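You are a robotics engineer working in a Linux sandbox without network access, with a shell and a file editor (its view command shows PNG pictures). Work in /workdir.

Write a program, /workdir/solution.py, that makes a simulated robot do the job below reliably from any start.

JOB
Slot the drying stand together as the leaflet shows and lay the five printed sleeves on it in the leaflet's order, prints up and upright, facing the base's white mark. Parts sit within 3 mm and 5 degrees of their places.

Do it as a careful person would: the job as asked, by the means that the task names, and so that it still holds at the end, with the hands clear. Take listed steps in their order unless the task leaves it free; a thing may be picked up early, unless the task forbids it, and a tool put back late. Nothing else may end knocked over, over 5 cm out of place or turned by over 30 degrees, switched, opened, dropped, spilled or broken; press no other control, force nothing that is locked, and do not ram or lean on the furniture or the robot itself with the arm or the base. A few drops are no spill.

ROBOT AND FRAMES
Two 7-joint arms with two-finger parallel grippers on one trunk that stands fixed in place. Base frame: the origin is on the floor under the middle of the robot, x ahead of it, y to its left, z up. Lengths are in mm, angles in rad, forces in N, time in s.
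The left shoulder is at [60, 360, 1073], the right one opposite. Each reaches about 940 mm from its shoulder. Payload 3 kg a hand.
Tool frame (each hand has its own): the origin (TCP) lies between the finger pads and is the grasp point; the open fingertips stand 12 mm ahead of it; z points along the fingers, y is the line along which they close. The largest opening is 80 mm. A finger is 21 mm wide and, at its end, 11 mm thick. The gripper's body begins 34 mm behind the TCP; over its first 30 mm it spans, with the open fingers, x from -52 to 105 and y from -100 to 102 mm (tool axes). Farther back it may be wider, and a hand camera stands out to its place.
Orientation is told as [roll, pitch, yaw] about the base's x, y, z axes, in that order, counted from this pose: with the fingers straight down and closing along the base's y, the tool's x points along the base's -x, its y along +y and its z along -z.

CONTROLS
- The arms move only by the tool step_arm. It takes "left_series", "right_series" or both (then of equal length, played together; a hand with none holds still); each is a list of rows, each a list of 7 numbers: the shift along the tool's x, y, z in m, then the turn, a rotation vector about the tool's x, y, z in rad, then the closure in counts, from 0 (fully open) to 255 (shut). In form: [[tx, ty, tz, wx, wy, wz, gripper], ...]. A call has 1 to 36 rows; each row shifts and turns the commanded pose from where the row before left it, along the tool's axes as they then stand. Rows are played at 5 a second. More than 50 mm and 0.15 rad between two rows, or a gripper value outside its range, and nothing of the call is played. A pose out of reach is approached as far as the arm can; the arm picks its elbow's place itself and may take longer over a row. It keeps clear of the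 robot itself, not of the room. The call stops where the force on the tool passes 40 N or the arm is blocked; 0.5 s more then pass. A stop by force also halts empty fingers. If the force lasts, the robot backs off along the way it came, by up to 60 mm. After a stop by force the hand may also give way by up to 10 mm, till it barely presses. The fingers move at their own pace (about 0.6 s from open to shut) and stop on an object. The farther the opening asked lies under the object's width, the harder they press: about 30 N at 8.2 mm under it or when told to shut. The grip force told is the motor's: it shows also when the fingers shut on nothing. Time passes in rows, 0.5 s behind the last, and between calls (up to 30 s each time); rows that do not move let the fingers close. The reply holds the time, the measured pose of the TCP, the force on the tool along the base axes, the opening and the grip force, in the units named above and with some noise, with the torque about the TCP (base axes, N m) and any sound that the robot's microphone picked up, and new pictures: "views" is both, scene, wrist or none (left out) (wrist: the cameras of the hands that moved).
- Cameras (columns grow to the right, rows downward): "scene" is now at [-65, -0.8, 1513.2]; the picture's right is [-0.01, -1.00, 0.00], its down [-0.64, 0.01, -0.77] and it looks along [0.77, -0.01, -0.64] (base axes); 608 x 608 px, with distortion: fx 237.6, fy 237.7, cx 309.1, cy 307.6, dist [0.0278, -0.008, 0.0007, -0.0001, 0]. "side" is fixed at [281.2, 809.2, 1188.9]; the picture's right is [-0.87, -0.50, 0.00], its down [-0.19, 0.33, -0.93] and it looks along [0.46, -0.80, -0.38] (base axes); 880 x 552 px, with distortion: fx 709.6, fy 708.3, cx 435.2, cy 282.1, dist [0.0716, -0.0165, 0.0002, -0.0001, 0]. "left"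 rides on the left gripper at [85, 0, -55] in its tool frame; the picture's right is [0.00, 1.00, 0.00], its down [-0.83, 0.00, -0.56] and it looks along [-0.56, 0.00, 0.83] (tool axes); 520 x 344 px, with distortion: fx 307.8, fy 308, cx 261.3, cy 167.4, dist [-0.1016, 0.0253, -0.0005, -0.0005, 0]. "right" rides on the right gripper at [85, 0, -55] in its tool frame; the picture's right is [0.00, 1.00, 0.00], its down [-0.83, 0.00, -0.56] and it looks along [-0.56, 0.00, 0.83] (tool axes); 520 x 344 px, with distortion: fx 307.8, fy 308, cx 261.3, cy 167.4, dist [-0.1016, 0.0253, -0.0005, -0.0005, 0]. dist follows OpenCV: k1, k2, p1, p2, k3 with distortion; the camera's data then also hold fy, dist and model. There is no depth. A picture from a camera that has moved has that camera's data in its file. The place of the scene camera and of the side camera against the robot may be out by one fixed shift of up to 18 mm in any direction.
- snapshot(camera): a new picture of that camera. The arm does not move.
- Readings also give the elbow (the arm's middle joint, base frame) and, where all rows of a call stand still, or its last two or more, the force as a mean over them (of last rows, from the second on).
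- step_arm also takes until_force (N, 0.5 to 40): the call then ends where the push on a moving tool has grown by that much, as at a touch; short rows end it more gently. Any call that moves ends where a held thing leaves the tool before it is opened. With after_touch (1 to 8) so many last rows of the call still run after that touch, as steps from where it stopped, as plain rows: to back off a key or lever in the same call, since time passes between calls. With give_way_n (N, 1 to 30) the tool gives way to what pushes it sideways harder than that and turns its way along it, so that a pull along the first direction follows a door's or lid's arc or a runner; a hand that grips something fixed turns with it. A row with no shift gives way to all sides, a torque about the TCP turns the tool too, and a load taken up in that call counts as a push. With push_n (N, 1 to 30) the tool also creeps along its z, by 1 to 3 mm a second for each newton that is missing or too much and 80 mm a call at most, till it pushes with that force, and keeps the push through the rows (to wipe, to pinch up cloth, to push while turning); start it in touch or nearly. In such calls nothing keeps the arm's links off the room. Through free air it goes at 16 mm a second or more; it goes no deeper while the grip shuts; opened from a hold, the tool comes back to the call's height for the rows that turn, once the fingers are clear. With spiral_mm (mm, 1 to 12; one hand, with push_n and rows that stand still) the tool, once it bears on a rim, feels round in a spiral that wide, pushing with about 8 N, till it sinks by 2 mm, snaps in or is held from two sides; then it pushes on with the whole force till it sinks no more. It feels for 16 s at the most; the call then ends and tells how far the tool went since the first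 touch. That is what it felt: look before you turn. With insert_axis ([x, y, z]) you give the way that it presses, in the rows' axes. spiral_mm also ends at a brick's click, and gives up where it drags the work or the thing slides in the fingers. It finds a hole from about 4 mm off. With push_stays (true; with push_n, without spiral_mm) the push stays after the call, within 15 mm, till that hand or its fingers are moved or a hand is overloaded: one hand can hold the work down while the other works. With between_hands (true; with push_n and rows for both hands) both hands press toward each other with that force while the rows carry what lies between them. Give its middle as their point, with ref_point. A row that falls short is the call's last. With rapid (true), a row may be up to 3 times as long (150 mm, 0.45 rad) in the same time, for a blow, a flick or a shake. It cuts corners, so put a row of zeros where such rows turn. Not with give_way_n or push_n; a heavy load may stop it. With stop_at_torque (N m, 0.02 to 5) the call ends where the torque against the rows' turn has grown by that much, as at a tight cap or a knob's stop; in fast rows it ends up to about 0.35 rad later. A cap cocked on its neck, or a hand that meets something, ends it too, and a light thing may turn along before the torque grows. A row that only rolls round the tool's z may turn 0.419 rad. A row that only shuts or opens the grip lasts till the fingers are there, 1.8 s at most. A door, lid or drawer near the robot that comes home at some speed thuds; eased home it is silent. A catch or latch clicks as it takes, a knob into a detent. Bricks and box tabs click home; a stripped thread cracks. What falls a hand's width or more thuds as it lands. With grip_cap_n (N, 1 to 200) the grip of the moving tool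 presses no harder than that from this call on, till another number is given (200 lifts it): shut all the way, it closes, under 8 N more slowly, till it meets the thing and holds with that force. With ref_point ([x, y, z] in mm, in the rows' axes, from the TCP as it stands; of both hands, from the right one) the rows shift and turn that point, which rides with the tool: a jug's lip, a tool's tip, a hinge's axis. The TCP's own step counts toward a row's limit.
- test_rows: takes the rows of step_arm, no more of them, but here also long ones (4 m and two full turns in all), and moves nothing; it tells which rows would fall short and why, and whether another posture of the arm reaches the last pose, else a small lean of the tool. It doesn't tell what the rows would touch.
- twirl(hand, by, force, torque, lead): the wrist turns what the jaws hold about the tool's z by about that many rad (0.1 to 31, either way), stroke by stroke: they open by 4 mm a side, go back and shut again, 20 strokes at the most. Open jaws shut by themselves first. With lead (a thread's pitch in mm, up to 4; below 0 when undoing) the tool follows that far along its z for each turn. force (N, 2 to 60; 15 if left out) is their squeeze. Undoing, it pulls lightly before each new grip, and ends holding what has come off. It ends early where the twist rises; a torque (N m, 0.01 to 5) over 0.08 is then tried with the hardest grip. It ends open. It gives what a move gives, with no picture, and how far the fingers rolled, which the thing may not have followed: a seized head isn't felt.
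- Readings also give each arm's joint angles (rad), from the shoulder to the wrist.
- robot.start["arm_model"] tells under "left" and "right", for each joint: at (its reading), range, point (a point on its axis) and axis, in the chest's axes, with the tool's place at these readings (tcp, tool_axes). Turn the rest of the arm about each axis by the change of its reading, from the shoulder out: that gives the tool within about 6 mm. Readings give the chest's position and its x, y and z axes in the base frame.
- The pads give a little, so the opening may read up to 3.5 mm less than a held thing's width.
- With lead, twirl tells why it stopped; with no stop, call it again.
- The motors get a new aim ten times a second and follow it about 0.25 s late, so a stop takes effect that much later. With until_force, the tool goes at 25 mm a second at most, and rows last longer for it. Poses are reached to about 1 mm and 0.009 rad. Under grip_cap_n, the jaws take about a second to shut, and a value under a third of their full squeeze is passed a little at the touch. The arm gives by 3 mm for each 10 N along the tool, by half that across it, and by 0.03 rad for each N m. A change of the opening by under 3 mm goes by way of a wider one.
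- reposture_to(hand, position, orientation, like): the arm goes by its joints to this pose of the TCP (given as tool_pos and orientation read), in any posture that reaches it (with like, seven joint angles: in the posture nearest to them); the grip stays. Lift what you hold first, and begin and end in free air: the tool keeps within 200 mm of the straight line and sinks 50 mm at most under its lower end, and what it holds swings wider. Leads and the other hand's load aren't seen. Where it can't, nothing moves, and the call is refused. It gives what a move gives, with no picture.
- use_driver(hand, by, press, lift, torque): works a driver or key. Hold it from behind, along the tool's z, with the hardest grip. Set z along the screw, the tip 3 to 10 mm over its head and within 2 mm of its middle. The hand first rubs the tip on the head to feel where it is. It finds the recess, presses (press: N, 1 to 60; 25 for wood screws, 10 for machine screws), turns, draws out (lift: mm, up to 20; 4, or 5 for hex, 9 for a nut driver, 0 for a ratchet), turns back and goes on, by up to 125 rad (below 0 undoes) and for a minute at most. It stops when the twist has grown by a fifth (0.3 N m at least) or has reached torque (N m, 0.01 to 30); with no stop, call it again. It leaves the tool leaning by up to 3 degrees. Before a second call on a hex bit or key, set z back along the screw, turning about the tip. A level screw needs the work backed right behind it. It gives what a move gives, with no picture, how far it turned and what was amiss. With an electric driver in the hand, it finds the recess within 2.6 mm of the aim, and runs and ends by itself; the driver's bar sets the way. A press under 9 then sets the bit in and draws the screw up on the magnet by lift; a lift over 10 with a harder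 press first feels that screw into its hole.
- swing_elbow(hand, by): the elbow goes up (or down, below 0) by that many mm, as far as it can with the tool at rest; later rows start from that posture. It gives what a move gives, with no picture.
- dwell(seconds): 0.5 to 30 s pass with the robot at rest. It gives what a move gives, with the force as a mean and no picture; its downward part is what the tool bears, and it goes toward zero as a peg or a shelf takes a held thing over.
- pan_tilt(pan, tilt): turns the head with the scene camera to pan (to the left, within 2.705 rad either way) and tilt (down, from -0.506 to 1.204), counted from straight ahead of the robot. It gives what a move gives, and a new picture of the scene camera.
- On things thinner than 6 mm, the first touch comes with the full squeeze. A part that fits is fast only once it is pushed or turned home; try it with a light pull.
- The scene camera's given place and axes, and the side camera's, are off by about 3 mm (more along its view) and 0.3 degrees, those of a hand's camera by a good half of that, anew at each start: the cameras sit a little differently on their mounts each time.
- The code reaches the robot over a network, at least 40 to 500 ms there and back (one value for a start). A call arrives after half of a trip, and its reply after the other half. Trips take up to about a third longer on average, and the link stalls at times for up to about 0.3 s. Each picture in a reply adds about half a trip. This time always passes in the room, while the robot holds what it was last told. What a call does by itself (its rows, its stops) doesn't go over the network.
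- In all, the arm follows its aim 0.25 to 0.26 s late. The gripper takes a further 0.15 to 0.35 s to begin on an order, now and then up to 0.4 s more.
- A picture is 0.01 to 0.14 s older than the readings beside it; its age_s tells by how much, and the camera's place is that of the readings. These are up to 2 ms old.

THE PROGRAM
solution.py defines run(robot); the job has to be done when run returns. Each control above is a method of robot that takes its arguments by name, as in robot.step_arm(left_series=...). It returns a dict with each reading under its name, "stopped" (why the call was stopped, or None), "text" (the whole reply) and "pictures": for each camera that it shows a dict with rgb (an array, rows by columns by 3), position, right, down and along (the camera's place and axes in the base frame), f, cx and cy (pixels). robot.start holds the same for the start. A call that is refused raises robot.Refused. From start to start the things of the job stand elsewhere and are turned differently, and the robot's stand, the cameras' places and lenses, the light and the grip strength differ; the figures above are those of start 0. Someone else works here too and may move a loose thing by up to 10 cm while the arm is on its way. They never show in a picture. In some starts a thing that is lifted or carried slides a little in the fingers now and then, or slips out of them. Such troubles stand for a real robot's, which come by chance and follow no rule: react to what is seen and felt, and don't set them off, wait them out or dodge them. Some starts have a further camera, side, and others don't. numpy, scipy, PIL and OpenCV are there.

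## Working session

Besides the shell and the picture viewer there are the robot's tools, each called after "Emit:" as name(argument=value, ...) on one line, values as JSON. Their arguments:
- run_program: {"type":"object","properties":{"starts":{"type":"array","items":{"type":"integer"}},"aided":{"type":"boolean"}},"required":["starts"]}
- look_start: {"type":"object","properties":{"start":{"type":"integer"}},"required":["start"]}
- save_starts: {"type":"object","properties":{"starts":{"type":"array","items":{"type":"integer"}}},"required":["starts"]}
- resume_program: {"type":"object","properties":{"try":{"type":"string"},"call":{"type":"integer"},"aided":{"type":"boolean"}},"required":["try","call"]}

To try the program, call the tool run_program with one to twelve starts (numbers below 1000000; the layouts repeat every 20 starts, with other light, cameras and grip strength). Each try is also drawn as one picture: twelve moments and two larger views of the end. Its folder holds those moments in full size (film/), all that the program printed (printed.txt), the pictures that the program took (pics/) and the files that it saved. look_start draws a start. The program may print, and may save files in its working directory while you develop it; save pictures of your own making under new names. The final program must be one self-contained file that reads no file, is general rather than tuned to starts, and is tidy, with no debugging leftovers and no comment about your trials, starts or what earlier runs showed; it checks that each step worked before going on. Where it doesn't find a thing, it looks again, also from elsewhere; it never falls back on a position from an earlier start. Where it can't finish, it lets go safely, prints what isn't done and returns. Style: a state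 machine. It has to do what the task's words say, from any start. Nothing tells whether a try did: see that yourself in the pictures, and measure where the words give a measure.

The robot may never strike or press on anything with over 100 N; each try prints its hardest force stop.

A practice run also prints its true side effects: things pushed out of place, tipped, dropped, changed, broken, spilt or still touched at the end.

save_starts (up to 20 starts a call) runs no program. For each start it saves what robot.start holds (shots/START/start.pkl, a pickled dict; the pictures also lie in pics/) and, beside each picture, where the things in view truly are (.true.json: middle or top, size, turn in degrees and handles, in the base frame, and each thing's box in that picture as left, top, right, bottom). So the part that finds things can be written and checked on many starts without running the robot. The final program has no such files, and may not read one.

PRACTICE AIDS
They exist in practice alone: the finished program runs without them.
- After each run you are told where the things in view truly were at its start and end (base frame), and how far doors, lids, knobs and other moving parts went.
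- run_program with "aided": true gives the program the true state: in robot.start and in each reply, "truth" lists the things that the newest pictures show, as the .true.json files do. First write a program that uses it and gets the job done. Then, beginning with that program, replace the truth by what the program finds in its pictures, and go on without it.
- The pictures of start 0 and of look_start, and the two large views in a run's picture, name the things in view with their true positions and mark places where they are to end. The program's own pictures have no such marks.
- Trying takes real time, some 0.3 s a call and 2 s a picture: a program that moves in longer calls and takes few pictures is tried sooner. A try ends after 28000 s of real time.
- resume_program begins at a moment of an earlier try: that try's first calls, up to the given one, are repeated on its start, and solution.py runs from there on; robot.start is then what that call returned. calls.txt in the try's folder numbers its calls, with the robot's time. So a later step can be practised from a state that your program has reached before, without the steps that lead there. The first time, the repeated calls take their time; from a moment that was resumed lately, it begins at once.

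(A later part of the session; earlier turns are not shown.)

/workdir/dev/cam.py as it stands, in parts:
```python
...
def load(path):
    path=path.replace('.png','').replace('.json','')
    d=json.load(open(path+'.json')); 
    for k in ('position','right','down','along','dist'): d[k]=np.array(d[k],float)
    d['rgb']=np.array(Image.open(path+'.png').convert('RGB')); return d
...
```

```bash
cd /workdir; cat src/d_vision.py; cat /tmp/k.py; cat dev/dv.py dev/feas.py dev/sk.py dev/ed.py dev/build.py
```

```text
# ---------------------------------------------------------------------------- pictures and model fitting

def sample(image, pixels):
    flat = pixels.reshape(-1, 2).astype(np.float32)
    padded = np.vstack([flat, np.zeros((-len(flat) % 1024, 2), np.float32)]).reshape(-1, 1024, 2)
    values = cv2.remap(image, padded, None, cv2.INTER_LINEAR, borderMode=cv2.BORDER_REPLICATE)
    return values.reshape(padded.shape[0] * 1024, -1)[:len(flat)].reshape(*pixels.shape[:-1], -1)


class Mount:
    """A camera's two fixed errors: a bias of its told place in the base frame, and its seat on the mount."""

    PLAY = np.array([3.0, 3.0, 3.0, 0.006, 0.006, 0.006])

    def __init__(self):
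        self.bias, self.seat = np.eye(4), np.eye(4)

    def place(self, told):
        return pose(self.bias[:3, :3].T @ told[:3, :3], told[:3, 3] - self.bias[:3, 3]) @ self.seat


class View:
    """A picture with its lens, its place and the robot's solids that stand in the way."""

    def __init__(self, picture, mount, blockers=(), shrink=1):
        self.picture, self.mount, self.blockers = picture, mount, list(blockers)
        axes = np.column_stack([picture["right"], picture["down"], picture["along"]])
        self.told = pose(Rotation.from_matrix(axes).as_matrix(), picture["position"])
        self.focal = np.array([picture["f"], picture.get("fy", picture["f"])]) / shrink
        self.centre = (np.array([picture["cx"], picture["cy"]]) + 0.5) / shrink - 0.5
        self.lens = np.array(picture.get("dist", np.zeros(5)), float)
        self.rgb = cv2.resize(np.float32(picture["rgb"]), None, fx=1 / shrink, fy=1 / shrink, interpolation=cv2.INTER_AREA)
        self.size = np.array(self.rgb.shape[1::-1])
        self.blurred = functools.lru_cache(4)(functools.partial(cv2.GaussianBlur, self.rgb, (0, 0)))
        self.slopes = [cv2.Sobel(self.blurred(0.6), cv2.CV_32F, 1 - k, k, scale=1 / 8) for k in (0, 1)]
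        self.faint = 0.8 + 2.0 * np.percentile(np.linalg.norm(self.slopes[0], axis=2), 30)

    @property
    def pose(self):
        return self.mount.place(self.told)

    def close_up(self):
        """The view with coarser pixels, which suit a thing right under the camera."""
        return View(self.picture, self.mount, self.blockers, shrink=3)

    def pixels(self, seen):
        """Pixels of points given in the camera's frame."""
        depth = np.maximum(seen[..., 2], 1.0)
        x, y = np.clip(seen[..., 0] / depth, -1.8, 1.8), np.clip(seen[..., 1] / depth, -1.8, 1.8)
        k1, k2, p1, p2, k3 = self.lens
        r2 = x * x + y * y
        radial = 1 + r2 * (k1 + r2 * (k2 + r2 * k3))
        bent = [x * radial + 2 * p1 * x * y + p2 * (r2 + 2 * x * x), y * radial + p1 * (r2 + 2 * y * y) + 2 * p2 * x * y]
        return np.stack(bent, axis=-1) * self.focal + self.centre

    def project(self, points):
        return self.pixels(apply(inverse(self.pose), points))

    def shows(self, pixels, border=4):
        return np.all((pixels > border) & (pixels < self.size - 1 - border), axis=-1)

    def rays(self, pixels):
        matrix = np.array([[self.focal[0], 0, self.centre[0]], [0, self.focal[1], self.centre[1]], [0, 0, 1]])
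        flat = cv2.undistortPoints(np.reshape(pixels, (-1, 1, 2)).astype(float), matrix, self.lens).reshape(-1, 2)
        return unit(np.c_[flat, np.ones(len(flat))] @ self.pose[:3, :3].T)

    def on_level(self, pixels, height):
        rays, eye = self.rays(pixels), self.pose[:3, 3]
        return eye + rays * ((height - eye[2]) / np.minimum(rays[:, 2], -1e-3))[:, None]

    def clear(self, points, others=()):
        """Which points lie in the picture with nothing known in front of them."""
        free = self.shows(self.project(points))
        for bodies, margin in ((others, 1.2), (self.blockers, 4.0)):
            for body in bodies:
                free[free] = ~body.hides(self.pose[:3, 3], points[free], margin)
        return free

    def contrast(self, pixels, normals):
        """Strength of the picture's edges that run square to the normals."""
        along_x, along_y = (sample(slope, pixels) for slope in self.slopes)
        square = along_x * normals[..., :1] + along_y * normals[..., 1:]
        slanted = along_y * normals[..., :1] - along_x * normals[..., 1:]
        return np.maximum(np.linalg.norm(square, axis=-1) - 0.5 * np.linalg.norm(slanted, axis=-1), 0)


def visible_edges(view, body, others):
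    """The indices of the body's edge points that the view shows, and how far to trust each."""
    shape = body.shape
    eye = apply(inverse(body.pose), view.pose[:3, 3])
    facing = np.einsum("nkj,nj->nk", shape.normals, eye - shape.points) > 0
    index = np.flatnonzero(facing.any(axis=1))
    index = index[view.clear(apply(body.pose, shape.points[index]), [b for b in others if b is not body])]
    index = index[~shape.hides(eye, shape.points[index] + 0.6 * shape.normals[index].sum(axis=1), 0.0)]
    pixels, normals = edge_pixels(view, body, index)
    far_sides = view.project(apply(body.pose, shape.points[index, None] + shape.spans[index]))
    breadth = np.abs(np.einsum("nkj,nj->nk", far_sides - pixels[:, None], normals))
    breadth = np.where(facing[index], breadth, 99.0).min(axis=1)
    return index, np.clip((breadth - 1.5) / 3.0, 0.15, 1.0)


def edge_pixels(view, body, index):
    points = body.shape.points[index]
    pixels = view.project(apply(body.pose, points))
    along = unit(view.project(apply(body.pose, points + 0.2 * body.shape.tangents[index])) - pixels)
    return pixels, np.stack([-along[:, 1], along[:, 0]], axis=1)


def nearest_edges(view, pixels, normals, reach):
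    """For each pixel: how far along its normal the best edge of the picture lies, and its strength."""
    steps = np.arange(-reach - 0.5, reach + 0.51, 0.5)
    line = pixels[:, None] + steps[:, None] * normals[:, None]
    along = np.stack([-normals[:, 1], normals[:, 0]], axis=1)[:, None]
    strength = np.mean([view.contrast(line + k * along, normals[:, None]) for k in (-1, 0, 1)], axis=0)
    before, here, after = strength[:, :-2], strength[:, 1:-1], strength[:, 2:]
    merit = np.sqrt(here) * ((here >= before) & (here > after)) * np.exp(-(steps[1:-1] / reach) ** 2)
    best = np.arange(len(pixels)), merit.argmax(axis=1)
    bend = np.minimum(before[best] - 2 * here[best] + after[best], -1e-6)
    offset = steps[1:-1][best[1]] + np.clip(0.25 * (before[best] - after[best]) / bend, -0.5, 0.5)
    return offset, np.where(merit[best] > 0, here[best], 0.0)


def fit(views, freedoms, others=(), mounts=(), reaches=(4, 3, 2, 2)):
    """Moves bodies, and the seats of the given mounts, till the models' edges meet the pictures'.

    freedoms gives, for each body, how far it may be off along and about its own axes.
    """
    bodies = list(freedoms)
    scene = bodies + [body for body in others if body not in bodies]
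    anchors = [body.pose.copy() for body in bodies] + [np.eye(4)] * len(mounts)
    spread = np.concatenate([*freedoms.values(), *[Mount.PLAY] * len(mounts)])
    stiffness = 1 / np.maximum(spread, 1e-5) ** 2
    for reach in reaches:
        matches = []
        for view, (slot, body) in itertools.product(views, enumerate(bodies)):
            index, trust = visible_edges(view, body, scene)
            if len(index):
                pixels, normals = edge_pixels(view, body, index)
                offset, strength = nearest_edges(view, pixels, normals, reach)
                trust = trust * np.clip((strength - view.faint) / (3 * view.faint), 0, 1)
                matches.append((view, slot, body.shape.points[index], pixels + offset[:, None] * normals, normals, trust))
        for _ in range(3):
            places = [body.pose for body in bodies] + [mount.seat for mount in mounts]
            drift = np.concatenate([to_twist(inverse(a) @ b) for a, b in zip(anchors, places)])
            matrix, pull = np.diag(stiffness), -stiffness * drift
            for view, slot, points, found, normals, trust in matches:
                relative = inverse(view.pose) @ bodies[slot].pose
                seen = apply(relative, points)
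                pixels = view.pixels(seen)
                miss = np.sum((found - pixels) * normals, axis=1)
                rate = np.stack([np.sum((view.pixels(seen + 0.01 * axis) - pixels) * normals, axis=1) / 0.01
                                 for axis in np.eye(3)], axis=1)
                local = rate @ relative[:3, :3]
                rows = np.zeros((len(points), len(spread)))
                rows[:, 6 * slot:6 * slot + 6] = np.c_[local, np.cross(points, local)]
                if view.mount in mounts:
                    column = 6 * (len(bodies) + mounts.index(view.mount))
                    rows[:, column:column + 6] = -np.c_[rate, np.cross(seen, rate)]
                weight = trust / (1 + (miss / (0.25 * reach)) ** 2) ** 2
                matrix += rows.T @ (rows * weight[:, None])
                pull += rows.T @ (weight * miss)
            steps = np.linalg.solve(matrix, pull).reshape(-1, 6)
            for body, step in zip(bodies, steps):
                body.pose = body.pose @ from_twist(step)
            for mount, step in zip(mounts, steps[len(bodies):]):
                mount.seat = mount.seat @ from_twist(step)


def agreement(views, body, others=()):
    """The share of the body's visible edges that the pictures bear out, and how many points that rests on.

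    The few edges across a part count as much as the many along it, for they alone fix its place lengthwise.
    """
    met, total = np.zeros(2), np.zeros(2)
    for view in views:
        index, trust = visible_edges(view, body, others)
        if len(index):
            offset, strength = nearest_edges(view, *edge_pixels(view, body, index), 2)
            across = (np.abs(body.shape.tangents[index, 0]) < 0.7).astype(int)
            met += np.bincount(across, trust * (np.abs(offset) < 0.9) * (strength > view.faint), 2)
            total += np.bincount(across, trust, 2)
    return np.mean((met + 6 * met.sum() / max(total.sum(), 1.0)) / (total + 6)), total.sum()


def direction_field(view, frame, grid, level, cell):
    """The picture's edges as they would lie on a level of the frame: doubled angles of up to unit length."""
    points = apply(frame, np.dstack([grid, np.full(grid.shape[:2], level)]))
    pixels = view.project(points)
    middle = len(grid) // 2
    stride = np.linalg.norm(pixels[middle, middle] - pixels[middle - 1, middle - 1]) / np.sqrt(2)
    flat = sample(view.blurred(round(float(np.clip(0.5 * stride, 0.4, 4.0)), 1)), pixels)
    slope = cv2.Sobel(flat, cv2.CV_32F, 1, 0, scale=1 / 8) + 1j * cv2.Sobel(flat, cv2.CV_32F, 0, 1, scale=1 / 8)
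    field = np.sum(slope * slope, axis=2)
    return field / (np.abs(field) + (2 * view.faint + 4) ** 2) * view.shows(pixels, 2)


def search(views, body, frame, reach, angles, cell, count=8):
    """The likeliest poses of a body that may have slid in the frame's x-y plane and turned about its z."""
    shape, rest = body.shape, inverse(frame) @ body.pose
    eyes = [apply(inverse(body.pose), view.pose[:3, 3]) for view in views]
    facing = np.mean([np.einsum("nkj,nj->nk", shape.normals, eye - shape.points) > 0 for eye in eyes], axis=0) > 0.4
    outward = (shape.normals @ rest[2, :3]) * np.sign(apply(inverse(frame), views[0].pose[:3, 3])[2]) > 0.3
    tangents = shape.tangents @ rest[:3, :3].T
    used = (facing & outward).any(axis=1) & (np.abs(tangents[:, 2]) < 0.6)
    if not used.any():
        return []
    points, tangents = apply(rest, shape.points[used]), tangents[used]
    places, directions = points[:, 0] + 1j * points[:, 1], unit(tangents[:, :2]) @ [1j, -1]
    crossing = np.abs(shape.tangents[used, 0]) < 0.5
    weights = np.where(crossing, np.sqrt(np.clip(np.sum(~crossing) / max(np.sum(crossing), 1), 1, 9)), 1.0)
    levels = np.round(points[:, 2] / (3 * cell)).astype(int)

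    size = cv2.getOptimalDFTSize(int(2 * (reach + np.abs(places).max()) / cell) + 2)
    steps = (np.arange(size) - size // 2) * cell
    grid = np.dstack(np.meshgrid(steps, steps))
    spectra = {level: fft2(sum(direction_field(view, frame, grid, points[levels == level, 2].mean(), cell)
                               for view in views).astype(np.complex64)) for level in set(levels)}
    best, best_angle = np.full((size, size), -np.inf, np.float32), np.zeros((size, size))
    for angle in angles:
        turned, total = places * np.exp(1j * angle) / cell, 0
        rows, columns = np.round(turned.imag).astype(int), np.round(turned.real).astype(int)
        marks = weights * (directions * np.exp(1j * angle)) ** 2
        for level, spectrum in spectra.items():
            kernel, here = np.zeros((size, size), np.complex64), levels == level
            np.add.at(kernel, (rows[here], columns[here]), marks[here])
            total = total + spectrum * np.conj(fft2(kernel))
        score = ifft2(total).real
        best_angle[score > best] = angle
        best = np.maximum(best, score)
    best[np.linalg.norm(grid, axis=2) > reach] = -np.inf
    peaks = np.flatnonzero((best == cv2.dilate(best, np.ones((5, 5)))) & (best > 0))
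    peaks = peaks[np.argsort(-best.flat[peaks])[:count]]
    return [(best.flat[i] / weights.sum() / len(views),
             frame @ shift(*grid.reshape(-1, 2)[i]) @ turn("z", best_angle.flat[i]) @ rest) for i in peaks]


class Strokes:
    """The straight edges in a picture that no known body accounts for."""

    def __init__(self, view, known):
        self.view, self.eye = view, view.pose[:3, 3]
        explained = np.zeros(view.rgb.shape[:2], np.float32)
        for body in known:
            for pixel in view.project(body.points[visible_edges(view, body, known)[0]]):
                cv2.circle(explained, np.round(pixel).astype(int), 2, 1, -1)
        channels = [np.uint8(255 * (view.rgb[..., k] / 255) ** 0.6) for k in (0, 2)]
        found = [cv2.createLineSegmentDetector().detect(channel)[0] for channel in channels]
        ends = np.concatenate([lines for lines in found if lines is not None]).reshape(-1, 2, 2)
        ends = ends[sample(explained, np.linspace(ends[:, 0], ends[:, 1], 12)).mean(axis=(0, 2)) < 0.7]
        self.rays = view.rays(ends).reshape(-1, 2, 3)[np.linalg.norm(ends[:, 1] - ends[:, 0], axis=1) > 18]
        layers = np.ones((12, *explained.shape), np.uint8)
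        for start, end in ends:
            direction = np.arctan2(*(end - start)[::-1]) * 12 / np.pi
            for layer in (np.floor(direction), np.ceil(direction)):
                cv2.line(layers[int(layer) % 12], np.round(start).astype(int), np.round(end).astype(int), 0)
        self.distances = np.array([cv2.distanceTransform(layer, cv2.DIST_L2, 3) for layer in layers])

    def support(self, points, tangents, tolerance):
        """How well strokes that run the same way meet points of edges in space, from 0 to 1."""
        pixels = self.view.project(points)
        along = self.view.project(points + tangents) - pixels
        layers = np.round(np.arctan2(along[..., 1], along[..., 0]) * 12 / np.pi).astype(int) % 12
        cells = np.clip(np.round(pixels).astype(int), 0, self.view.size - 1)
        return np.exp(-(self.distances[layers, cells[..., 1], cells[..., 0]] / tolerance) ** 2) * self.view.shows(pixels)

    def on_line(self, ends):
        """Which strokes lie on a line in space."""
        return np.abs(self.rays @ unit(np.cross(*(ends - self.eye)))).max(axis=1) < 0.006


def straight_edges(sketches, wanted, count):
    """Edges in space that the strokes of several pictures agree on, as pairs of ends; wanted tells where they may be."""
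    firsts, ends, sources = np.cumsum([0] + [len(sketch.rays) for sketch in sketches]), [], []
    for (i, one), (j, other) in itertools.permutations(enumerate(sketches), 2):
        planes = np.cross(other.rays[:, 0], other.rays[:, 1])
        depths = (planes @ (other.eye - one.eye))[:, None, None] / (np.einsum("pk,sek->pse", planes, one.rays) + 1e-12)
        ends.append((one.eye + depths[..., None] * one.rays).reshape(-1, 2, 3))
        sources.append(np.indices(depths.shape[:2]).reshape(2, -1).T + firsts[[j, i]])
    ends, sources = np.concatenate(ends), np.concatenate(sources)
    kept = wanted(ends).all(axis=1)
    ends, sources = ends[kept], sources[kept]
    runs, points = ends[:, 1] - ends[:, 0], np.linspace(ends[:, 0], ends[:, 1], 12, axis=1)
    shares = np.sort([sketch.support(points, unit(runs)[:, None], 1.8).mean(axis=1) for sketch in sketches], axis=0)
    merits = shares[-3:].prod(axis=0) * (1 + shares[0]) * np.sqrt(np.minimum(np.linalg.norm(runs, axis=1), 120))
    edges = []
    while len(edges) < count and merits.max(initial=0) > 0:
        edges.append(ends[merits.argmax()])
        merits[np.concatenate([sketch.on_line(edges[-1]) for sketch in sketches])[sources].any(axis=1)] = 0
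    return edges


def edge_frame(start, end):
    along = unit(end - start)
    across = unit(np.cross(UP + [1e-3, 0, 0], along))
    return pose(np.column_stack([along, across, np.cross(along, across)]), (start + end) / 2)


def poses_on_edge(shape, edge):
    """The poses that lay any long edge of a shape on an edge in space, rolled and slid in every way."""
    seen, places = np.linalg.norm(edge[1] - edge[0]), []
    for index in np.unique(shape.edge):
        start, end = shape.points[shape.edge == index][[0, -1]]
        length = np.linalg.norm(end - start)
        if length > max(30, seen - 20):
            slides = (max(length - seen, 0) / 2 + 7) // 5
            places += [shift(5 * k) @ inverse(edge_frame(start, end)) for k in np.arange(-slides, slides + 1)]
    turns = [edge_frame(*ends) @ turn("x", roll) for ends in (edge, edge[::-1]) for roll in np.radians(range(0, 360, 8))]
    return (np.array(turns)[:, None] @ np.reshape(places, (-1, 4, 4))).reshape(-1, 4, 4)


def stroke_scores(sketches, shape, poses):
    """How well the strokes bear out a shape at each of many poses."""
    lengthwise = np.abs(shape.tangents[:, 0]) > 0.99
    index = np.concatenate([some[::max(len(some) // 36, 1)] for some in map(np.flatnonzero, (lengthwise, ~lengthwise))])
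    turned = np.swapaxes(poses[:, :3, :3], 1, 2)
    points, tangents = shape.points[index] @ turned + poses[:, None, :3, 3], shape.tangents[index] @ turned
    levels = np.einsum("pkj,pj->pk", shape.normals[index], shape.points[index])
    met = total = 0
    for sketch in sketches:
        eyes = np.einsum("nij,nj->ni", turned, sketch.eye - poses[:, :3, 3])
        facing = (np.einsum("pkj,nj->npk", shape.normals[index], eyes) > levels).any(axis=2)
        met, total = met + np.sum(facing * sketch.support(points, tangents, 3.0), axis=1), total + facing.sum(axis=1)
    return met / (total + 20)

import sys; sys.path.insert(0,'dev')
from dv import *
L,M,C=pickle.load(open('runs/014_start27/joints.pkl','rb'))
def chain(m,q):
    move=shift(*C); A=[];P=[]
    for a,z,p,ax in zip(q,m['at'],np.array(m['point']),np.array(m['axis'])):
        A.append(move[:3,:3]@ax); P.append(apply(move,p)); move=move@shift(*p)@from_twist(np.r_[0,0,0,(a-z)*ax])@shift(*-p)
    T=move@pose(np.array(m['tool_axes']).T,m['tcp']); A=np.array(A);P=np.array(P)
    return T,np.vstack([np.cross(A,T[:3,3]-P).T,A.T]),P[3]
st=pickle.load(open('shots/7/start.pkl','rb')); H={n:Hand(None,n,st) for n in('left','right')}
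for a,b in zip(L,L[1:]):
    if not b[0].startswith('whole') or a[1]!=b[1]: continue
    h=H[b[1]]; m=M[b[1]]; h.aim=a[2]; q=a[3].copy()
    for g in h.path([b[2]])[1:]:
        for _ in range(2):
            T,J,e=chain(m,q); q=q+np.linalg.pinv(J)@np.r_[g[:3,3]-T[:3,3],Rotation.from_matrix(g[:3,:3]@T[:3,:3].T).as_rotvec()]
    print(b[1][0],b[0],(q-b[3]).round(2),chain(m,q)[2].round(),b[4].round(), (chain(m,b[3])[0][:3,3]-b[2][:3,3]).round(1))
import sys, json, pickle, glob, os
from PIL import Image
src=''.join(open(f).read() for f in sorted(glob.glob('/workdir/src/[a-z]_*.py')))
exec(compile(src,'core','exec'))
np.set_printoptions(suppress=True,linewidth=200,precision=3)
def loadpic(path):
    path=path.replace('.png','').replace('.json','')
    d=json.load(open(path+'.json')); d['rgb']=np.array(Image.open(path+'.png').convert('RGB')); return d
def overlay(view,bodies,others=(),scale=2,rot=True):
    im=cv2.resize((255*(view.rgb/255)**0.8).astype(np.uint8),None,fx=scale,fy=scale,interpolation=cv2.INTER_CUBIC)
    for b in bodies:
        idx,tr=visible_edges(view,b,list(bodies)+list(others))
        if not len(idx): continue
        px,n=edge_pixels(view,b,idx); off,st=nearest_edges(view,px,n,2)
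        for p,o,s,t in zip(px,off,st,tr):
            c=(0,255,0) if abs(o)<0.9 and s>view.faint else (255,0,0) if s>view.faint else (0,80,255)
            cv2.circle(im,tuple(np.round(((p+.5)*scale-.5)*8).astype(int)),9 if t>.5 else 4,c,-1,cv2.LINE_AA,3)
    return np.ascontiguousarray(im[::-1,::-1]) if rot and view.size[0]==520 else im
def sheet(ims,cols,out='/workdir/dev/m.png'):
    h=max(i.shape[0] for i in ims);w=max(i.shape[1] for i in ims)
    M=np.zeros((h*((len(ims)+cols-1)//cols),w*cols,3),np.uint8)
    for k,i in enumerate(ims): M[(k//cols)*h:(k//cols)*h+i.shape[0],(k%cols)*w:(k%cols)*w+i.shape[1]]=i
    Image.fromarray(M).save(out)

R0=np.diag([-1.,1,-1]); _a=np.arctan2(0.5633,0.8263)
CAM=pose(np.array([[0,1,0],[-np.cos(_a),0,-np.sin(_a)],[-np.sin(_a),0,np.cos(_a)]]).T,[85,0,-55])
def toolpose(r,h): return pose(Rotation.from_euler('xyz',r[h+'_orientation']).as_matrix()@R0,r[h+'_tool_pos'])
def calib(s):
    D=pickle.load(open(f'/workdir/runs/007_start{s}/calib.pkl','rb')); T=D['truth']; V={}
    t=[t for t in T if t['name']=='stand base'][0]
    base=Body('base',BASE,shift(*t['centre'][:2],767)@turn('z',np.radians(t['yaw'])))
    M={h:Mount() for h in('left','right','scene')}; dd={'left':[],'right':[]}
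    for e in D['log']:
        h=e['cam']
        if h=='scene': V['scene']=[View(e['pic'],M[h])]; continue
        tool=toolpose(e['read'],h); v=View(e['pic'],M[h],gripper(tool,e['read'][h+'_opening'])[:2]); V.setdefault(e['tag'],[]).append(v); n=tool@CAM
        dd[h].append(np.r_[v.told[:3,3]-n[:3,3],Rotation.from_matrix(v.told[:3,:3]@n[:3,:3].T).as_rotvec()])
    for h in dd: M[h].bias=from_twist(np.mean(dd[h],0))
    fit(V['base'],{base:[10,10,10,0,0,0.1]},mounts=[M['left'],M['right']],reaches=(8,6,4,3,2,2))
    return V,base,T
def truths(s):
    T={}
    for f in glob.glob(f'/workdir/shots/{s}/pics/*.true.json'):
        d=json.load(open(f)); d=d if isinstance(d,list) else d.get('things',d)
        for t in d: T[(t['name'],tuple(t['centre']))]=t
    return list(T.values())
def ps(P): return f"({P[0,3]:.1f},{P[1,3]:.1f},{P[2,3]:.1f},{np.degrees(heading(P)):.1f})"

class FakeRobot:
    Refused=KeyError
    def __init__(s,r): s.start=r
    def test_rows(s,**k): return {'text':'every row is in reach'}
def restore(path):
    D=pickle.load(open(path,'rb')); b=Bench(FakeRobot(D['readings'])); b.park=lambda h:None
    SH=dict(SLATS,finger=FINGER,palm=PALM,wrist=WRIST,box=HAND_BOX,camera=HAND_CAMERA)
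    B=lambda L:[Body(n,SH.get(n,SLEEVE),p) for n,p in L]
    b.base.pose=D['base']; b.leaflet=Body('leaflet',LEAFLET,D['leaflet']); b.fixed=B(D['fixed']); b.loose=B(D['loose'])
    part=None
    if D['part']: part=next((p for p in b.loose if np.allclose(p.pose,D['part'][1])),B([D['part']])[0])
    for h,(bias,seat,hold,span,width,load) in zip(b.hands,D['hands']):
        h.mount.bias,h.mount.seat,h.hold,h.span,h.width=bias,seat,hold,span,width; h.load=part if load else None
    views=[View(dict(p,rgb=cv2.imdecode(png,1)),b.hands[m].mount,B(bl)) for p,png,m,bl in D['pics']]
    debug.true=D['truth']; debug.save=lambda tag,im:Image.fromarray(im).save('/workdir/dev/m.png')
    return b,views,part,D
import sys,time; sys.path.insert(0,'dev')
from dv import *
debug.say=lambda *a:None
def world(s):
    T=truths(s); job=Job(FakeRobot(pickle.load(open(f'/workdir/shots/{s}/start.pkl','rb')))); b=job.bench; b.park=lambda h:None
    for t in T:
        n=t['name']; P=shift(*t['centre'][:2])@turn('z',np.radians(t.get('yaw') or 0))
        if n=='stand base': b.base.pose=shift(z=767)@P
        for k in SLATS:
            if k in n: b.loose.append(Body(k,SLATS[k],shift(z=747.8)@P))
        if 'printed' in n: b.loose.append(Body(n.split()[0],SLEEVE,shift(z=758)@P))
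    job.places=slat_places()+sleeve_places('blue red purple green orange'.split())
    return job,b
if __name__=='__main__':
  for s in map(int,sys.argv[1:]):
    job,b=world(s); out=[]; t0=time.time()
    for _ in range(60):
        st=job.choose()
        if st is State.REVIEW: break
        if st is State.CHOOSE: continue
        try: st=st if st is State.DRAW else job.plan()
        except Setback as e: out.append('XX'); break
        if st is State.SHOVE: p=job.push; p.part.pose=shift(*p.way)@p.part.pose; out.append(f'shove {p.part.name} {p.way.round()}'); continue
        if st is State.DRAW:
            o=plan_draw(b,np.array([-job.to_draw,0,0])); out.append(f'draw{job.to_draw} {o[0].name} {o[1].name} {(o[1].pose@o[2].tool)[:3,3].round()}'); b.move_stand(shift(-job.to_draw)@b.base.pose); job.drawn+=job.to_draw; job.to_draw=0; continue
        r=job.route; g=r.grip.tool
        out.append(f"{r.hand.name[0]}{g[0,3]:.0f}/{np.degrees(np.arcsin(g[0,2])):.0f}/{np.degrees(np.arcsin(g[1,2])):.0f}:{r.hand.slack(b.base.pose@let_go_pose(r.goal,job.part.shape)@g):.0f}")
        job.part.pose=b.base.pose@r.goal
    print(s,f'{time.time()-t0:.0f}s',' '.join(out),flush=True)
import sys,time; sys.path.insert(0,'dev')
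from dv import *
np.set_printoptions(legacy='1.25')
fs=[a for a in sys.argv[1:] if a!='-v']; debug.verbose='-v' in sys.argv
for f in fs:
    b,views,part,D=restore(f); t0=time.time(); print(f,part.name)
    part.pose=shift(z=300)@part.pose
    b.pick_out(views,part,D['spot']); print(f'   {time.time()-t0:.0f}s')
def sub(f,*pairs):
    p='/workdir/src/'+f; s=open(p).read()
    for a,b in zip(pairs[::2],pairs[1::2]):
        assert s.count(a)==1,(f,s.count(a),a[:80])
        s=s.replace(a,b)
    open(p,'w').write(s)
def between(f,a,b,new):
    p='/workdir/src/'+f; s=open(p).read()
    assert s.count(a)==1,(f,s.count(a),a); i=s.index(a); j=s.index(b,i+len(a)) if b else len(s)
    open(p,'w').write(s[:i]+new+s[j:])
import glob,sys
final=len(sys.argv)>1 and sys.argv[1]=='final'
s=''.join(open(f).read() for f in sorted(glob.glob('/workdir/src/[a-%s]_*.py'%('y' if final else 'z'))))
if final: s=''.join(l for l in s.splitlines(True) if not l.rstrip().endswith('# dbg'))
compile(s,'solution.py','exec'); open('/workdir/solution.py','w').write(s); print(len(s.splitlines()),'lines')
```

View /workdir/start0/pics/000_side.png

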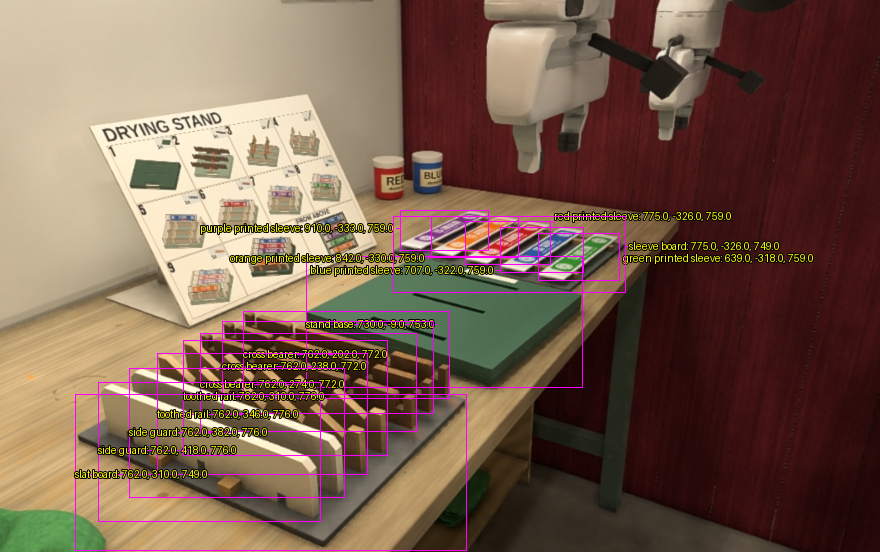

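View /workdir/start0/pics/000_scene.png

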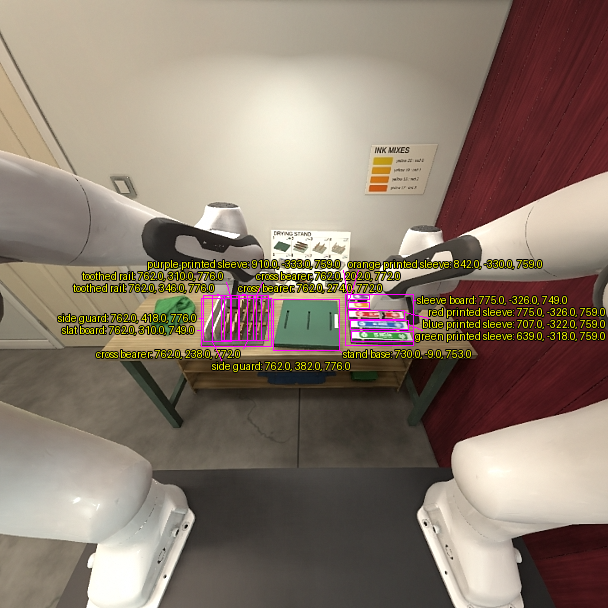

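```bash
cd /workdir; cat dev/exp.py; python3 - <<'E'
import pickle
s=pickle.load(open('shots/10/start.pkl','rb'))
print(s.keys()); 
for k,v in s['arm_model']['right'].items(): print(k,v)
print(s['arm_model'].keys(), s['chest position'], s['chest axes'])
for i in range(20):
    s=pickle.load(open(f'shots/{i}/start.pkl','rb')); print(i, s['chest position'], s['chest axes'][0], s['right_elbow'], s['right_tool_pos'], s['left_tool_pos'])
E
```

```text
import glob,sys
s=''.join(open(f).read() for f in sorted(glob.glob('/workdir/src/[a-z]_*.py')))
s+='\n\n'+open(sys.argv[1]).read()
compile(s,'solution.py','exec'); open('/workdir/solution.py','w').write(s)
dict_keys(['stopped', 'text', 't', 'left_tool_pos', 'left_orientation', 'left_force', 'left_torque', 'left_opening', 'left_gripper_force', 'left_joint angles', 'left_elbow', 'right_tool_pos', 'right_orientation', 'right_force', 'right_torque', 'right_opening', 'right_gripper_force', 'right_joint angles', 'right_elbow', 'chest position', 'chest axes', 'head pan, tilt', 'pictures', 'arm_model'])
at [0.3255, 0.00279, 0.11798, 2.22617, -0.00052, 0.91281, 0.44349]
range [[-2.86234, 2.86234], [-1.72788, 1.72788], [-2.86234, 2.86234], [0.10472, 3.03687], [-2.86234, 2.86234], [-0.57596, 3.12414], [-3.64774, 2.07694]]
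point [[60.0, -360.0, 0.0], [60.0, -360.0, 0.0], [60.8, -359.7, 316.0], [135.3, -324.3, 315.8], [455.3, -172.3, 146.2], [455.3, -172.3, 146.2], [534.8, -134.5, 39.2]]
axis [[0.0, 0.0, 1.0], [-0.3198, 0.9475, 0.0], [0.0026, 0.0009, 1.0], [-0.4291, 0.9033, 0.0003], [0.7146, 0.3397, -0.6116], [-0.4294, 0.9031, -0.0001], [0.0, -0.0001, -1.0]]
slides [False, False, False, False, False, False, False]
tcp [534.8, -134.5, -60.8]
tool_axes [[-1.0, -0.0004, 0.0], [-0.0004, 1.0, -0.0001], [0.0, -0.0001, -1.0]]
dict_keys(['left', 'right']) [-0.2, 0.1, 1073.0] [[1.0, 0.0004, 0.0], [-0.0004, 1.0, 0.0], [0.0, 0.0, 1.0]]
0 [-0.1, 0.2, 1072.9] [1.0, 0.0004, 0.0] [83.4, -351.3, 1397.8] [506.8, -291.1, 994.3] [514.7, 189.5, 1046.5]
1 [-0.1, -0.2, 1072.8] [1.0, 0.0, 0.0] [89.9, -340.9, 1398.5] [486.1, -184.9, 992.4] [562.8, 354.5, 1048.6]
2 [-0.0, -0.1, 1073.0] [1.0, 0.0004, 0.0] [215.1, -329.0, 1359.4] [653.7, -209.1, 1013.3] [568.5, 344.0, 1086.4]
3 [0.0, 0.1, 1073.0] [1.0, 0.0004, 0.0] [85.4, -349.9, 1398.8] [529.5, -276.4, 1042.7] [585.5, 106.6, 1010.5]
4 [0.0, -0.3, 1073.0] [1.0, 0.0004, 0.0] [180.9, -325.6, 1374.8] [620.5, -184.3, 1047.9] [587.0, 379.5, 1034.1]
5 [0.0, -0.1, 1073.1] [1.0, 0.0, 0.0] [182.2, -300.1, 1368.2] [568.7, -81.4, 999.7] [462.5, 276.2, 1053.7]
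6 [-0.0, -0.2, 1072.9] [1.0, 0.0004, 0.0] [142.7, -348.3, 1390.7] [570.0, -301.2, 987.5] [601.2, 238.1, 1020.3]
7 [-0.1, -0.1, 1073.1] [1.0, 0.0, 0.0] [84.8, -347.9, 1398.6] [499.6, -238.4, 995.5] [651.8, 238.6, 1090.0]
8 [0.0, 0.0, 1073.0] [1.0, 0.0, 0.0] [70.7, -347.1, 1399.8] [507.4, -308.8, 1020.2] [537.8, 121.8, 987.1]
9 [0.0, 0.0, 1073.0] [1.0, 0.0, 0.0] [24.9, -356.2, 1397.9] [462.8, -293.4, 1023.4] [614.5, 118.1, 1067.8]
10 [-0.2, 0.1, 1073.0] [1.0, 0.0004, 0.0] [135.9, -323.3, 1390.4] [534.8, -134.4, 1012.2] [462.2, 306.5, 1044.4]
11 [0.0, -0.1, 1072.9] [1.0, 0.0004, 0.0] [136.4, -325.0, 1388.8] [541.1, -132.8, 1028.0] [436.0, 275.6, 1026.3]
12 [-0.1, -0.1, 1072.9] [1.0, 0.0004, 0.0] [97.5, -334.4, 1394.9] [508.7, -123.7, 1071.5] [466.3, 321.9, 1068.0]
13 [0.0, 0.1, 1073.1] [1.0, 0.0, 0.0] [76.6, -352.1, 1397.2] [526.3, -307.5, 1039.1] [483.7, 174.1, 1021.6]
14 [-0.0, 0.1, 1072.9] [1.0, 0.0004, 0.0] [135.9, -338.8, 1389.5] [570.8, -219.8, 1037.9] [647.7, 180.2, 1018.5]
15 [-0.0, -0.1, 1072.9] [1.0, 0.0, 0.0] [111.9, -330.3, 1394.6] [499.7, -126.7, 1010.2] [519.1, 336.5, 1049.9]
16 [0.2, 0.1, 1073.0] [1.0, 0.0004, 0.0] [147.6, -337.9, 1387.2] [595.8, -213.0, 1062.7] [605.3, 297.0, 1059.4]
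17 [0.1, 0.0, 1072.9] [1.0, 0.0, 0.0] [161.1, -316.4, 1380.0] [580.0, -119.5, 1054.4] [505.8, 293.8, 1076.8]
18 [0.0, 0.1, 1072.9] [1.0, 0.0004, 0.0] [156.2, -321.4, 1382.4] [583.3, -149.8, 1045.4] [512.1, 220.2, 1080.3]
19 [-0.2, 0.1, 1072.9] [1.0, 0.0, 0.0] [116.5, -316.2, 1390.1] [481.3, -59.7, 1026.9] [519.8, 400.0, 1077.5]
```

```bash
cd /workdir; ls runs/015_start28 | head -30; sed -n 1,12p runs/015_start28/calls.txt | cut -c1-400; grep -c swing runs/015_start*/log.txt; grep -B3 -A1 swing runs/015_start30/log.txt | cut -c1-230 | head -50
```

```text
calls.txt
d0003_survey.jpg
d0032_calibrate.pkl
d0034_page.jpg
d0043_inspect.jpg
d0051_inspect.jpg
d0054_pick.jpg
d0066_align.jpg
d0066_align.pkl
d0078_check.jpg
d0078_check.pkl
d0083_pick.jpg
d0095_align.jpg
d0095_align.pkl
d0103_check.jpg
d0103_check.pkl
d0108_pick.jpg
d0121_align.jpg
d0121_align.pkl
d0130_check.jpg
d0130_check.pkl
d0137_pick.jpg
d0148_align.jpg
d0148_align.pkl
d0160_check.jpg
d0160_check.pkl
d0164_pick.jpg
d0175_align.jpg
d0175_align.pkl
d0183_check.jpg
1 2.6 s step_arm
2 5.2 s step_arm
3 6.4 s pan_tilt
4 12.1 s step_arm
5 12.9 s step_arm
6 15.0 s step_arm
7 15.8 s step_arm
8 18.9 s step_arm
9 19.8 s step_arm
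10 23.0 s step_arm
11 23.8 s step_arm
12 25.6 s step_arm
runs/015_start20/log.txt:12
runs/015_start21/log.txt:24
runs/015_start23/log.txt:6
runs/015_start25/log.txt:18
runs/015_start28/log.txt:15
runs/015_start30/log.txt:10
     #19 right n=15 to [ 570.8  152.2 1004.9] err [ 0.   0.6 -3.7] [-0.41  0.07 -0.22] F[-0.5 -1.6  0.6] open 80.1 g0.0    
     #20 right n=1 to [ 570.8  152.8 1001.2] err [ 0.  -0.1 -0.4] [0.11 0.02 0.08] F[-0.1 -0.9  0. ] open 80.1 g0.0    
     #21 right n=6 to [506.3 138.2 907.8] err [0.1 0.8 0.8] [-0.12  0.02  0.09] F[-0.5  0.3  0.5] open 80.1 g0.1    
     swing [ 247.4 -231.6 1306.9] [228.5, -215.6, 1313.8] [ 199. -190. 1315.] [-0.33 -0.06 -0.12|0.00 0.11 -0.00] 41.7
     #22 right n=1 to [506.7 139.  908.8] err [ 0.1 -0.1  0. ] [ 0.  0. -0.] F[-0.4 -0.5  0.3] open 80.1 g0.1    
     #23 right n=12 to [584.4 131.2 885.8] err [ 0.4  0.3 -1.4] [ 0.28 -0.04 -0.11] F[-0.9  0.5 -0.3] open 80.1 g0.1    
     #24 right n=1 to [584.8 131.5 884.4] err [ 0.2 -0.3 -0.1] [ 0.    0.   -0.06] F[-0.4 -0.6  0.3] open 80.1 g0.0    
     #25 right n=10 to [621.7  56.6 926.9] err [-1.3 -1.6  1.1] [-0.19 -0.33  0.3 ] F[0.3 0.3 0.3] open 80.1 g0.1    
     swing [ 308.4 -296.1 1276.9] [276.0, -253.9, 1293.4] [ 259. -227. 1295.] [-1.12 -0.02 0.11|0.02 -0.11 0.11] 50.5
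     #26 right n=1 to [620.2  56.1 928.1] err [ 0.2 -0.3  0.1] [-0.11 -0.02 -0.  ] F[0.5 0.  0.5] open 80.1 g0.0    
--
     #45 right n=4 to [ 357.8 -313.8 1159.3] err [ 0.8 -0.6  0.8] [-0.11  0.01  0.  ] F[ 0.7 -1.  -0.2] open 80.1 g0.0    
SURVEY  call=45 t=86.7 wall=99
     #46 right n=3 to [ 320. -380. 1080.] err [-1.1  1.3 -1.3] [0.23 0.   0.11] F[ 0.4 -0.3  0.1] open 80.1 g0.1    
     swing [-156.4 -438.4 1301.5] [-162.7, -411.6, 1307.2] [-160. -343. 1314.] [0.20 -0.90 -0.10|0.11 -0.00 0.00] 88.9
     best_fit base 2 [('(601.8,158.8,767.1|-91.5,0.0)', 0.87), ('(602.7,179.9,767.1|-90.9,0.0)', 0.69)]
--
     #67 right n=12 to [584.5 131.1 885.8] err [-0.4 -0.9  0.1] [-0.12  0.07 -0.16] F[ 0.  -0.1  0.5] open 80.1 g0.0    
     #68 right n=1 to [584.1 130.2 885.9] err [-0.2 -0.1 -0.2] [-0.  0.  0.] F[-0.5  0.2 -0.2] open 80.1 g0.1    
     #69 right n=10 to [621.8  56.5 926.9] err [ 0.  -1.   0.7] [ 0.19 -0.19 -0.09] F[-0.3 -0.7  0.1] open 80.1 g0.0    
     swing [ 295.5 -276.7 1284.5] [283.6, -259.5, 1293.7] [ 261. -227. 1294.] [-0.14 -0.04 0.33|-0.07 0.00 0.23] 132.6
     #70 right n=1 to [621.8  55.7 927.3] err [ 0.1 -0.   0.1] [0. 0. 0.] F[ 0.2 -0.5 -0.1] open 80.1 g0.1    
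--
     #82 right n=4 to [ 342.1 -338.8 1118.3] err [-0.  -0.2 -0.5] [0. 0. 0.] F[-0.3  0.1  0.5] open 80.1 g0.0    
SURVEY  call=82 t=156.7 wall=169
     #83 right n=2 to [ 320. -380. 1080.] err [-0.5 -0.5  0.4] [-0.    0.    0.11] F[ 0.4 -0.1  1. ] open 80.1 g0.1    
     swing [-159.3 -431.9 1303.8] [-162.7, -404.1, 1310.5] [-158. -344. 1315.] [0.00 0.00 -0.10|0.23 0.11 0.11] 158.7
     best_fit base 2 [('(601.7,158.7,767.1|-91.6,0.0)', 0.87), ('(602.7,179.9,767.1|-90.9,0.0)', 0.69)]
--
     #97 left n=4 to [595.6 151.1 909. ] err [-1.2 -0.5  0.7] [ 0.24  0.3  -0.46] F[-0.2 -0.3  0.7] open 79.6 g0.1    
     #98 left n=1 to [595.1 150.9 909.3] err [-0.9 -0.1  0. ] [ 0.18  0.23 -0.29] F[ 0.9  0.  -0.3] open 79.6 g0.1    
     #99 left n=11 to [ 320.  380. 1080.] err [ 0.5  0.4 -2.3] [-0.11 -0.17 -0.  ] F[ 0.8 -0.2  0.3] open 79.6 g0.1    
     swing [-161.7  404.2 1316.3] [-161.6, 403.7, 1313.1] [-157.  343. 1316.] [-0.10 -0.20 -0.20|-0.11 0.17 -0.17] 188.3
     #100 right n=15 to [ 570.8  152.  1004.9] err [-1.3  1.7  3.8] [ 0.05 -0.24  0.07] F[-0.8 -0.2  0.7] open 80.1 g0.0    
--
     #104 right n=12 to [584.4 131.  885.8] err [ 0.4 -0.1 -2.5] [-0.12  0.07 -0.16] F[-0.5  0.1  0.4] open 80.1 g0.0    
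     #105 right n=1 to [584.8 130.9 883.3] err [-0.1  0.1  0.1] [ 0. -0. -0.] F[0.3 0.1 0. ] open 80.1 g0.0    
     #106 right n=10 to [621.7  56.4 926.9] err [ 0.3 -0.9  1.3] [ 0.11 -0.09  0.05] F[-0.6 -0.6  0.9] open 80.1 g0.0    
     swing [ 295.5 -279.8 1286.3] [285.9, -264.4, 1289.0] [ 260. -227. 1294.] [0.10 0.02 -0.02|0.02 0.00 0.11] 203.2
     #107 right n=1 to [622.   55.4 928.2] err [ 0.1 -0.2  0. ] [-0.  0. -0.] F[0.3 0.1 0.2] open 80.1 g0.0    
--
     #132 left n=4 to [595.6 151.2 909. ] err [0.1 1.  1.1] [-0.18  0.15 -0.15] F[-0.1 -0.6 -0.2] open 79.6 g0.0    
     #133 left n=1 to [595.6 151.6 909.4] err [-0.1  0.7  0.4] [-0.02  0.02 -0.09] F[ 0.2 -0.3 -0.2] open 79.6 g0.1    
     #134 left n=11 to [ 320.  380. 1080.] err [-0.3 -0.1 -1.3] [-0.11 -0.11 -0.17] F[0.3 1.1 0. ] open 79.6 g0.1    
     swing [-158.9  421.9 1306.5] [-160.0, 378.4, 1313.3] [-158.  345. 1316.] [-0.40 -0.70 -0.40|-0.23 0.29 -0.17] 258.7
     #135 right n=15 to [ 570.8  152.2 1004.9] err [-245.5 -524.    75.5] [  2.38 -17.02 -12.01] F[-0.4 -0.7  0.4] open 80.1 g0.0  stopped in row 2 (right hand): the arm was blocked; the commanded pose is now the measured one  
--
     #170 left n=4 to [595.6 151.1 909. ] err [ 0.2 -0.2  1.6] [-0.14  0.11  0.03] F[ 0.3 -0.3  1.6] open 79.6 g0.1    
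     #171 left n=1 to [595.7 151.  909.6] err [-0.   0.1  0.7] [-0.08  0.07 -0.04] F[ 0.   0.2 -0.5] open 79.6 g0.2    
     #172 left n=11 to [ 320.  380. 1080.] err [ 0.6  1.  -2.5] [-0.29 -0.29 -0.4 ] F[-0.2  0.4  0.8] open 79.6 g0.0    
```

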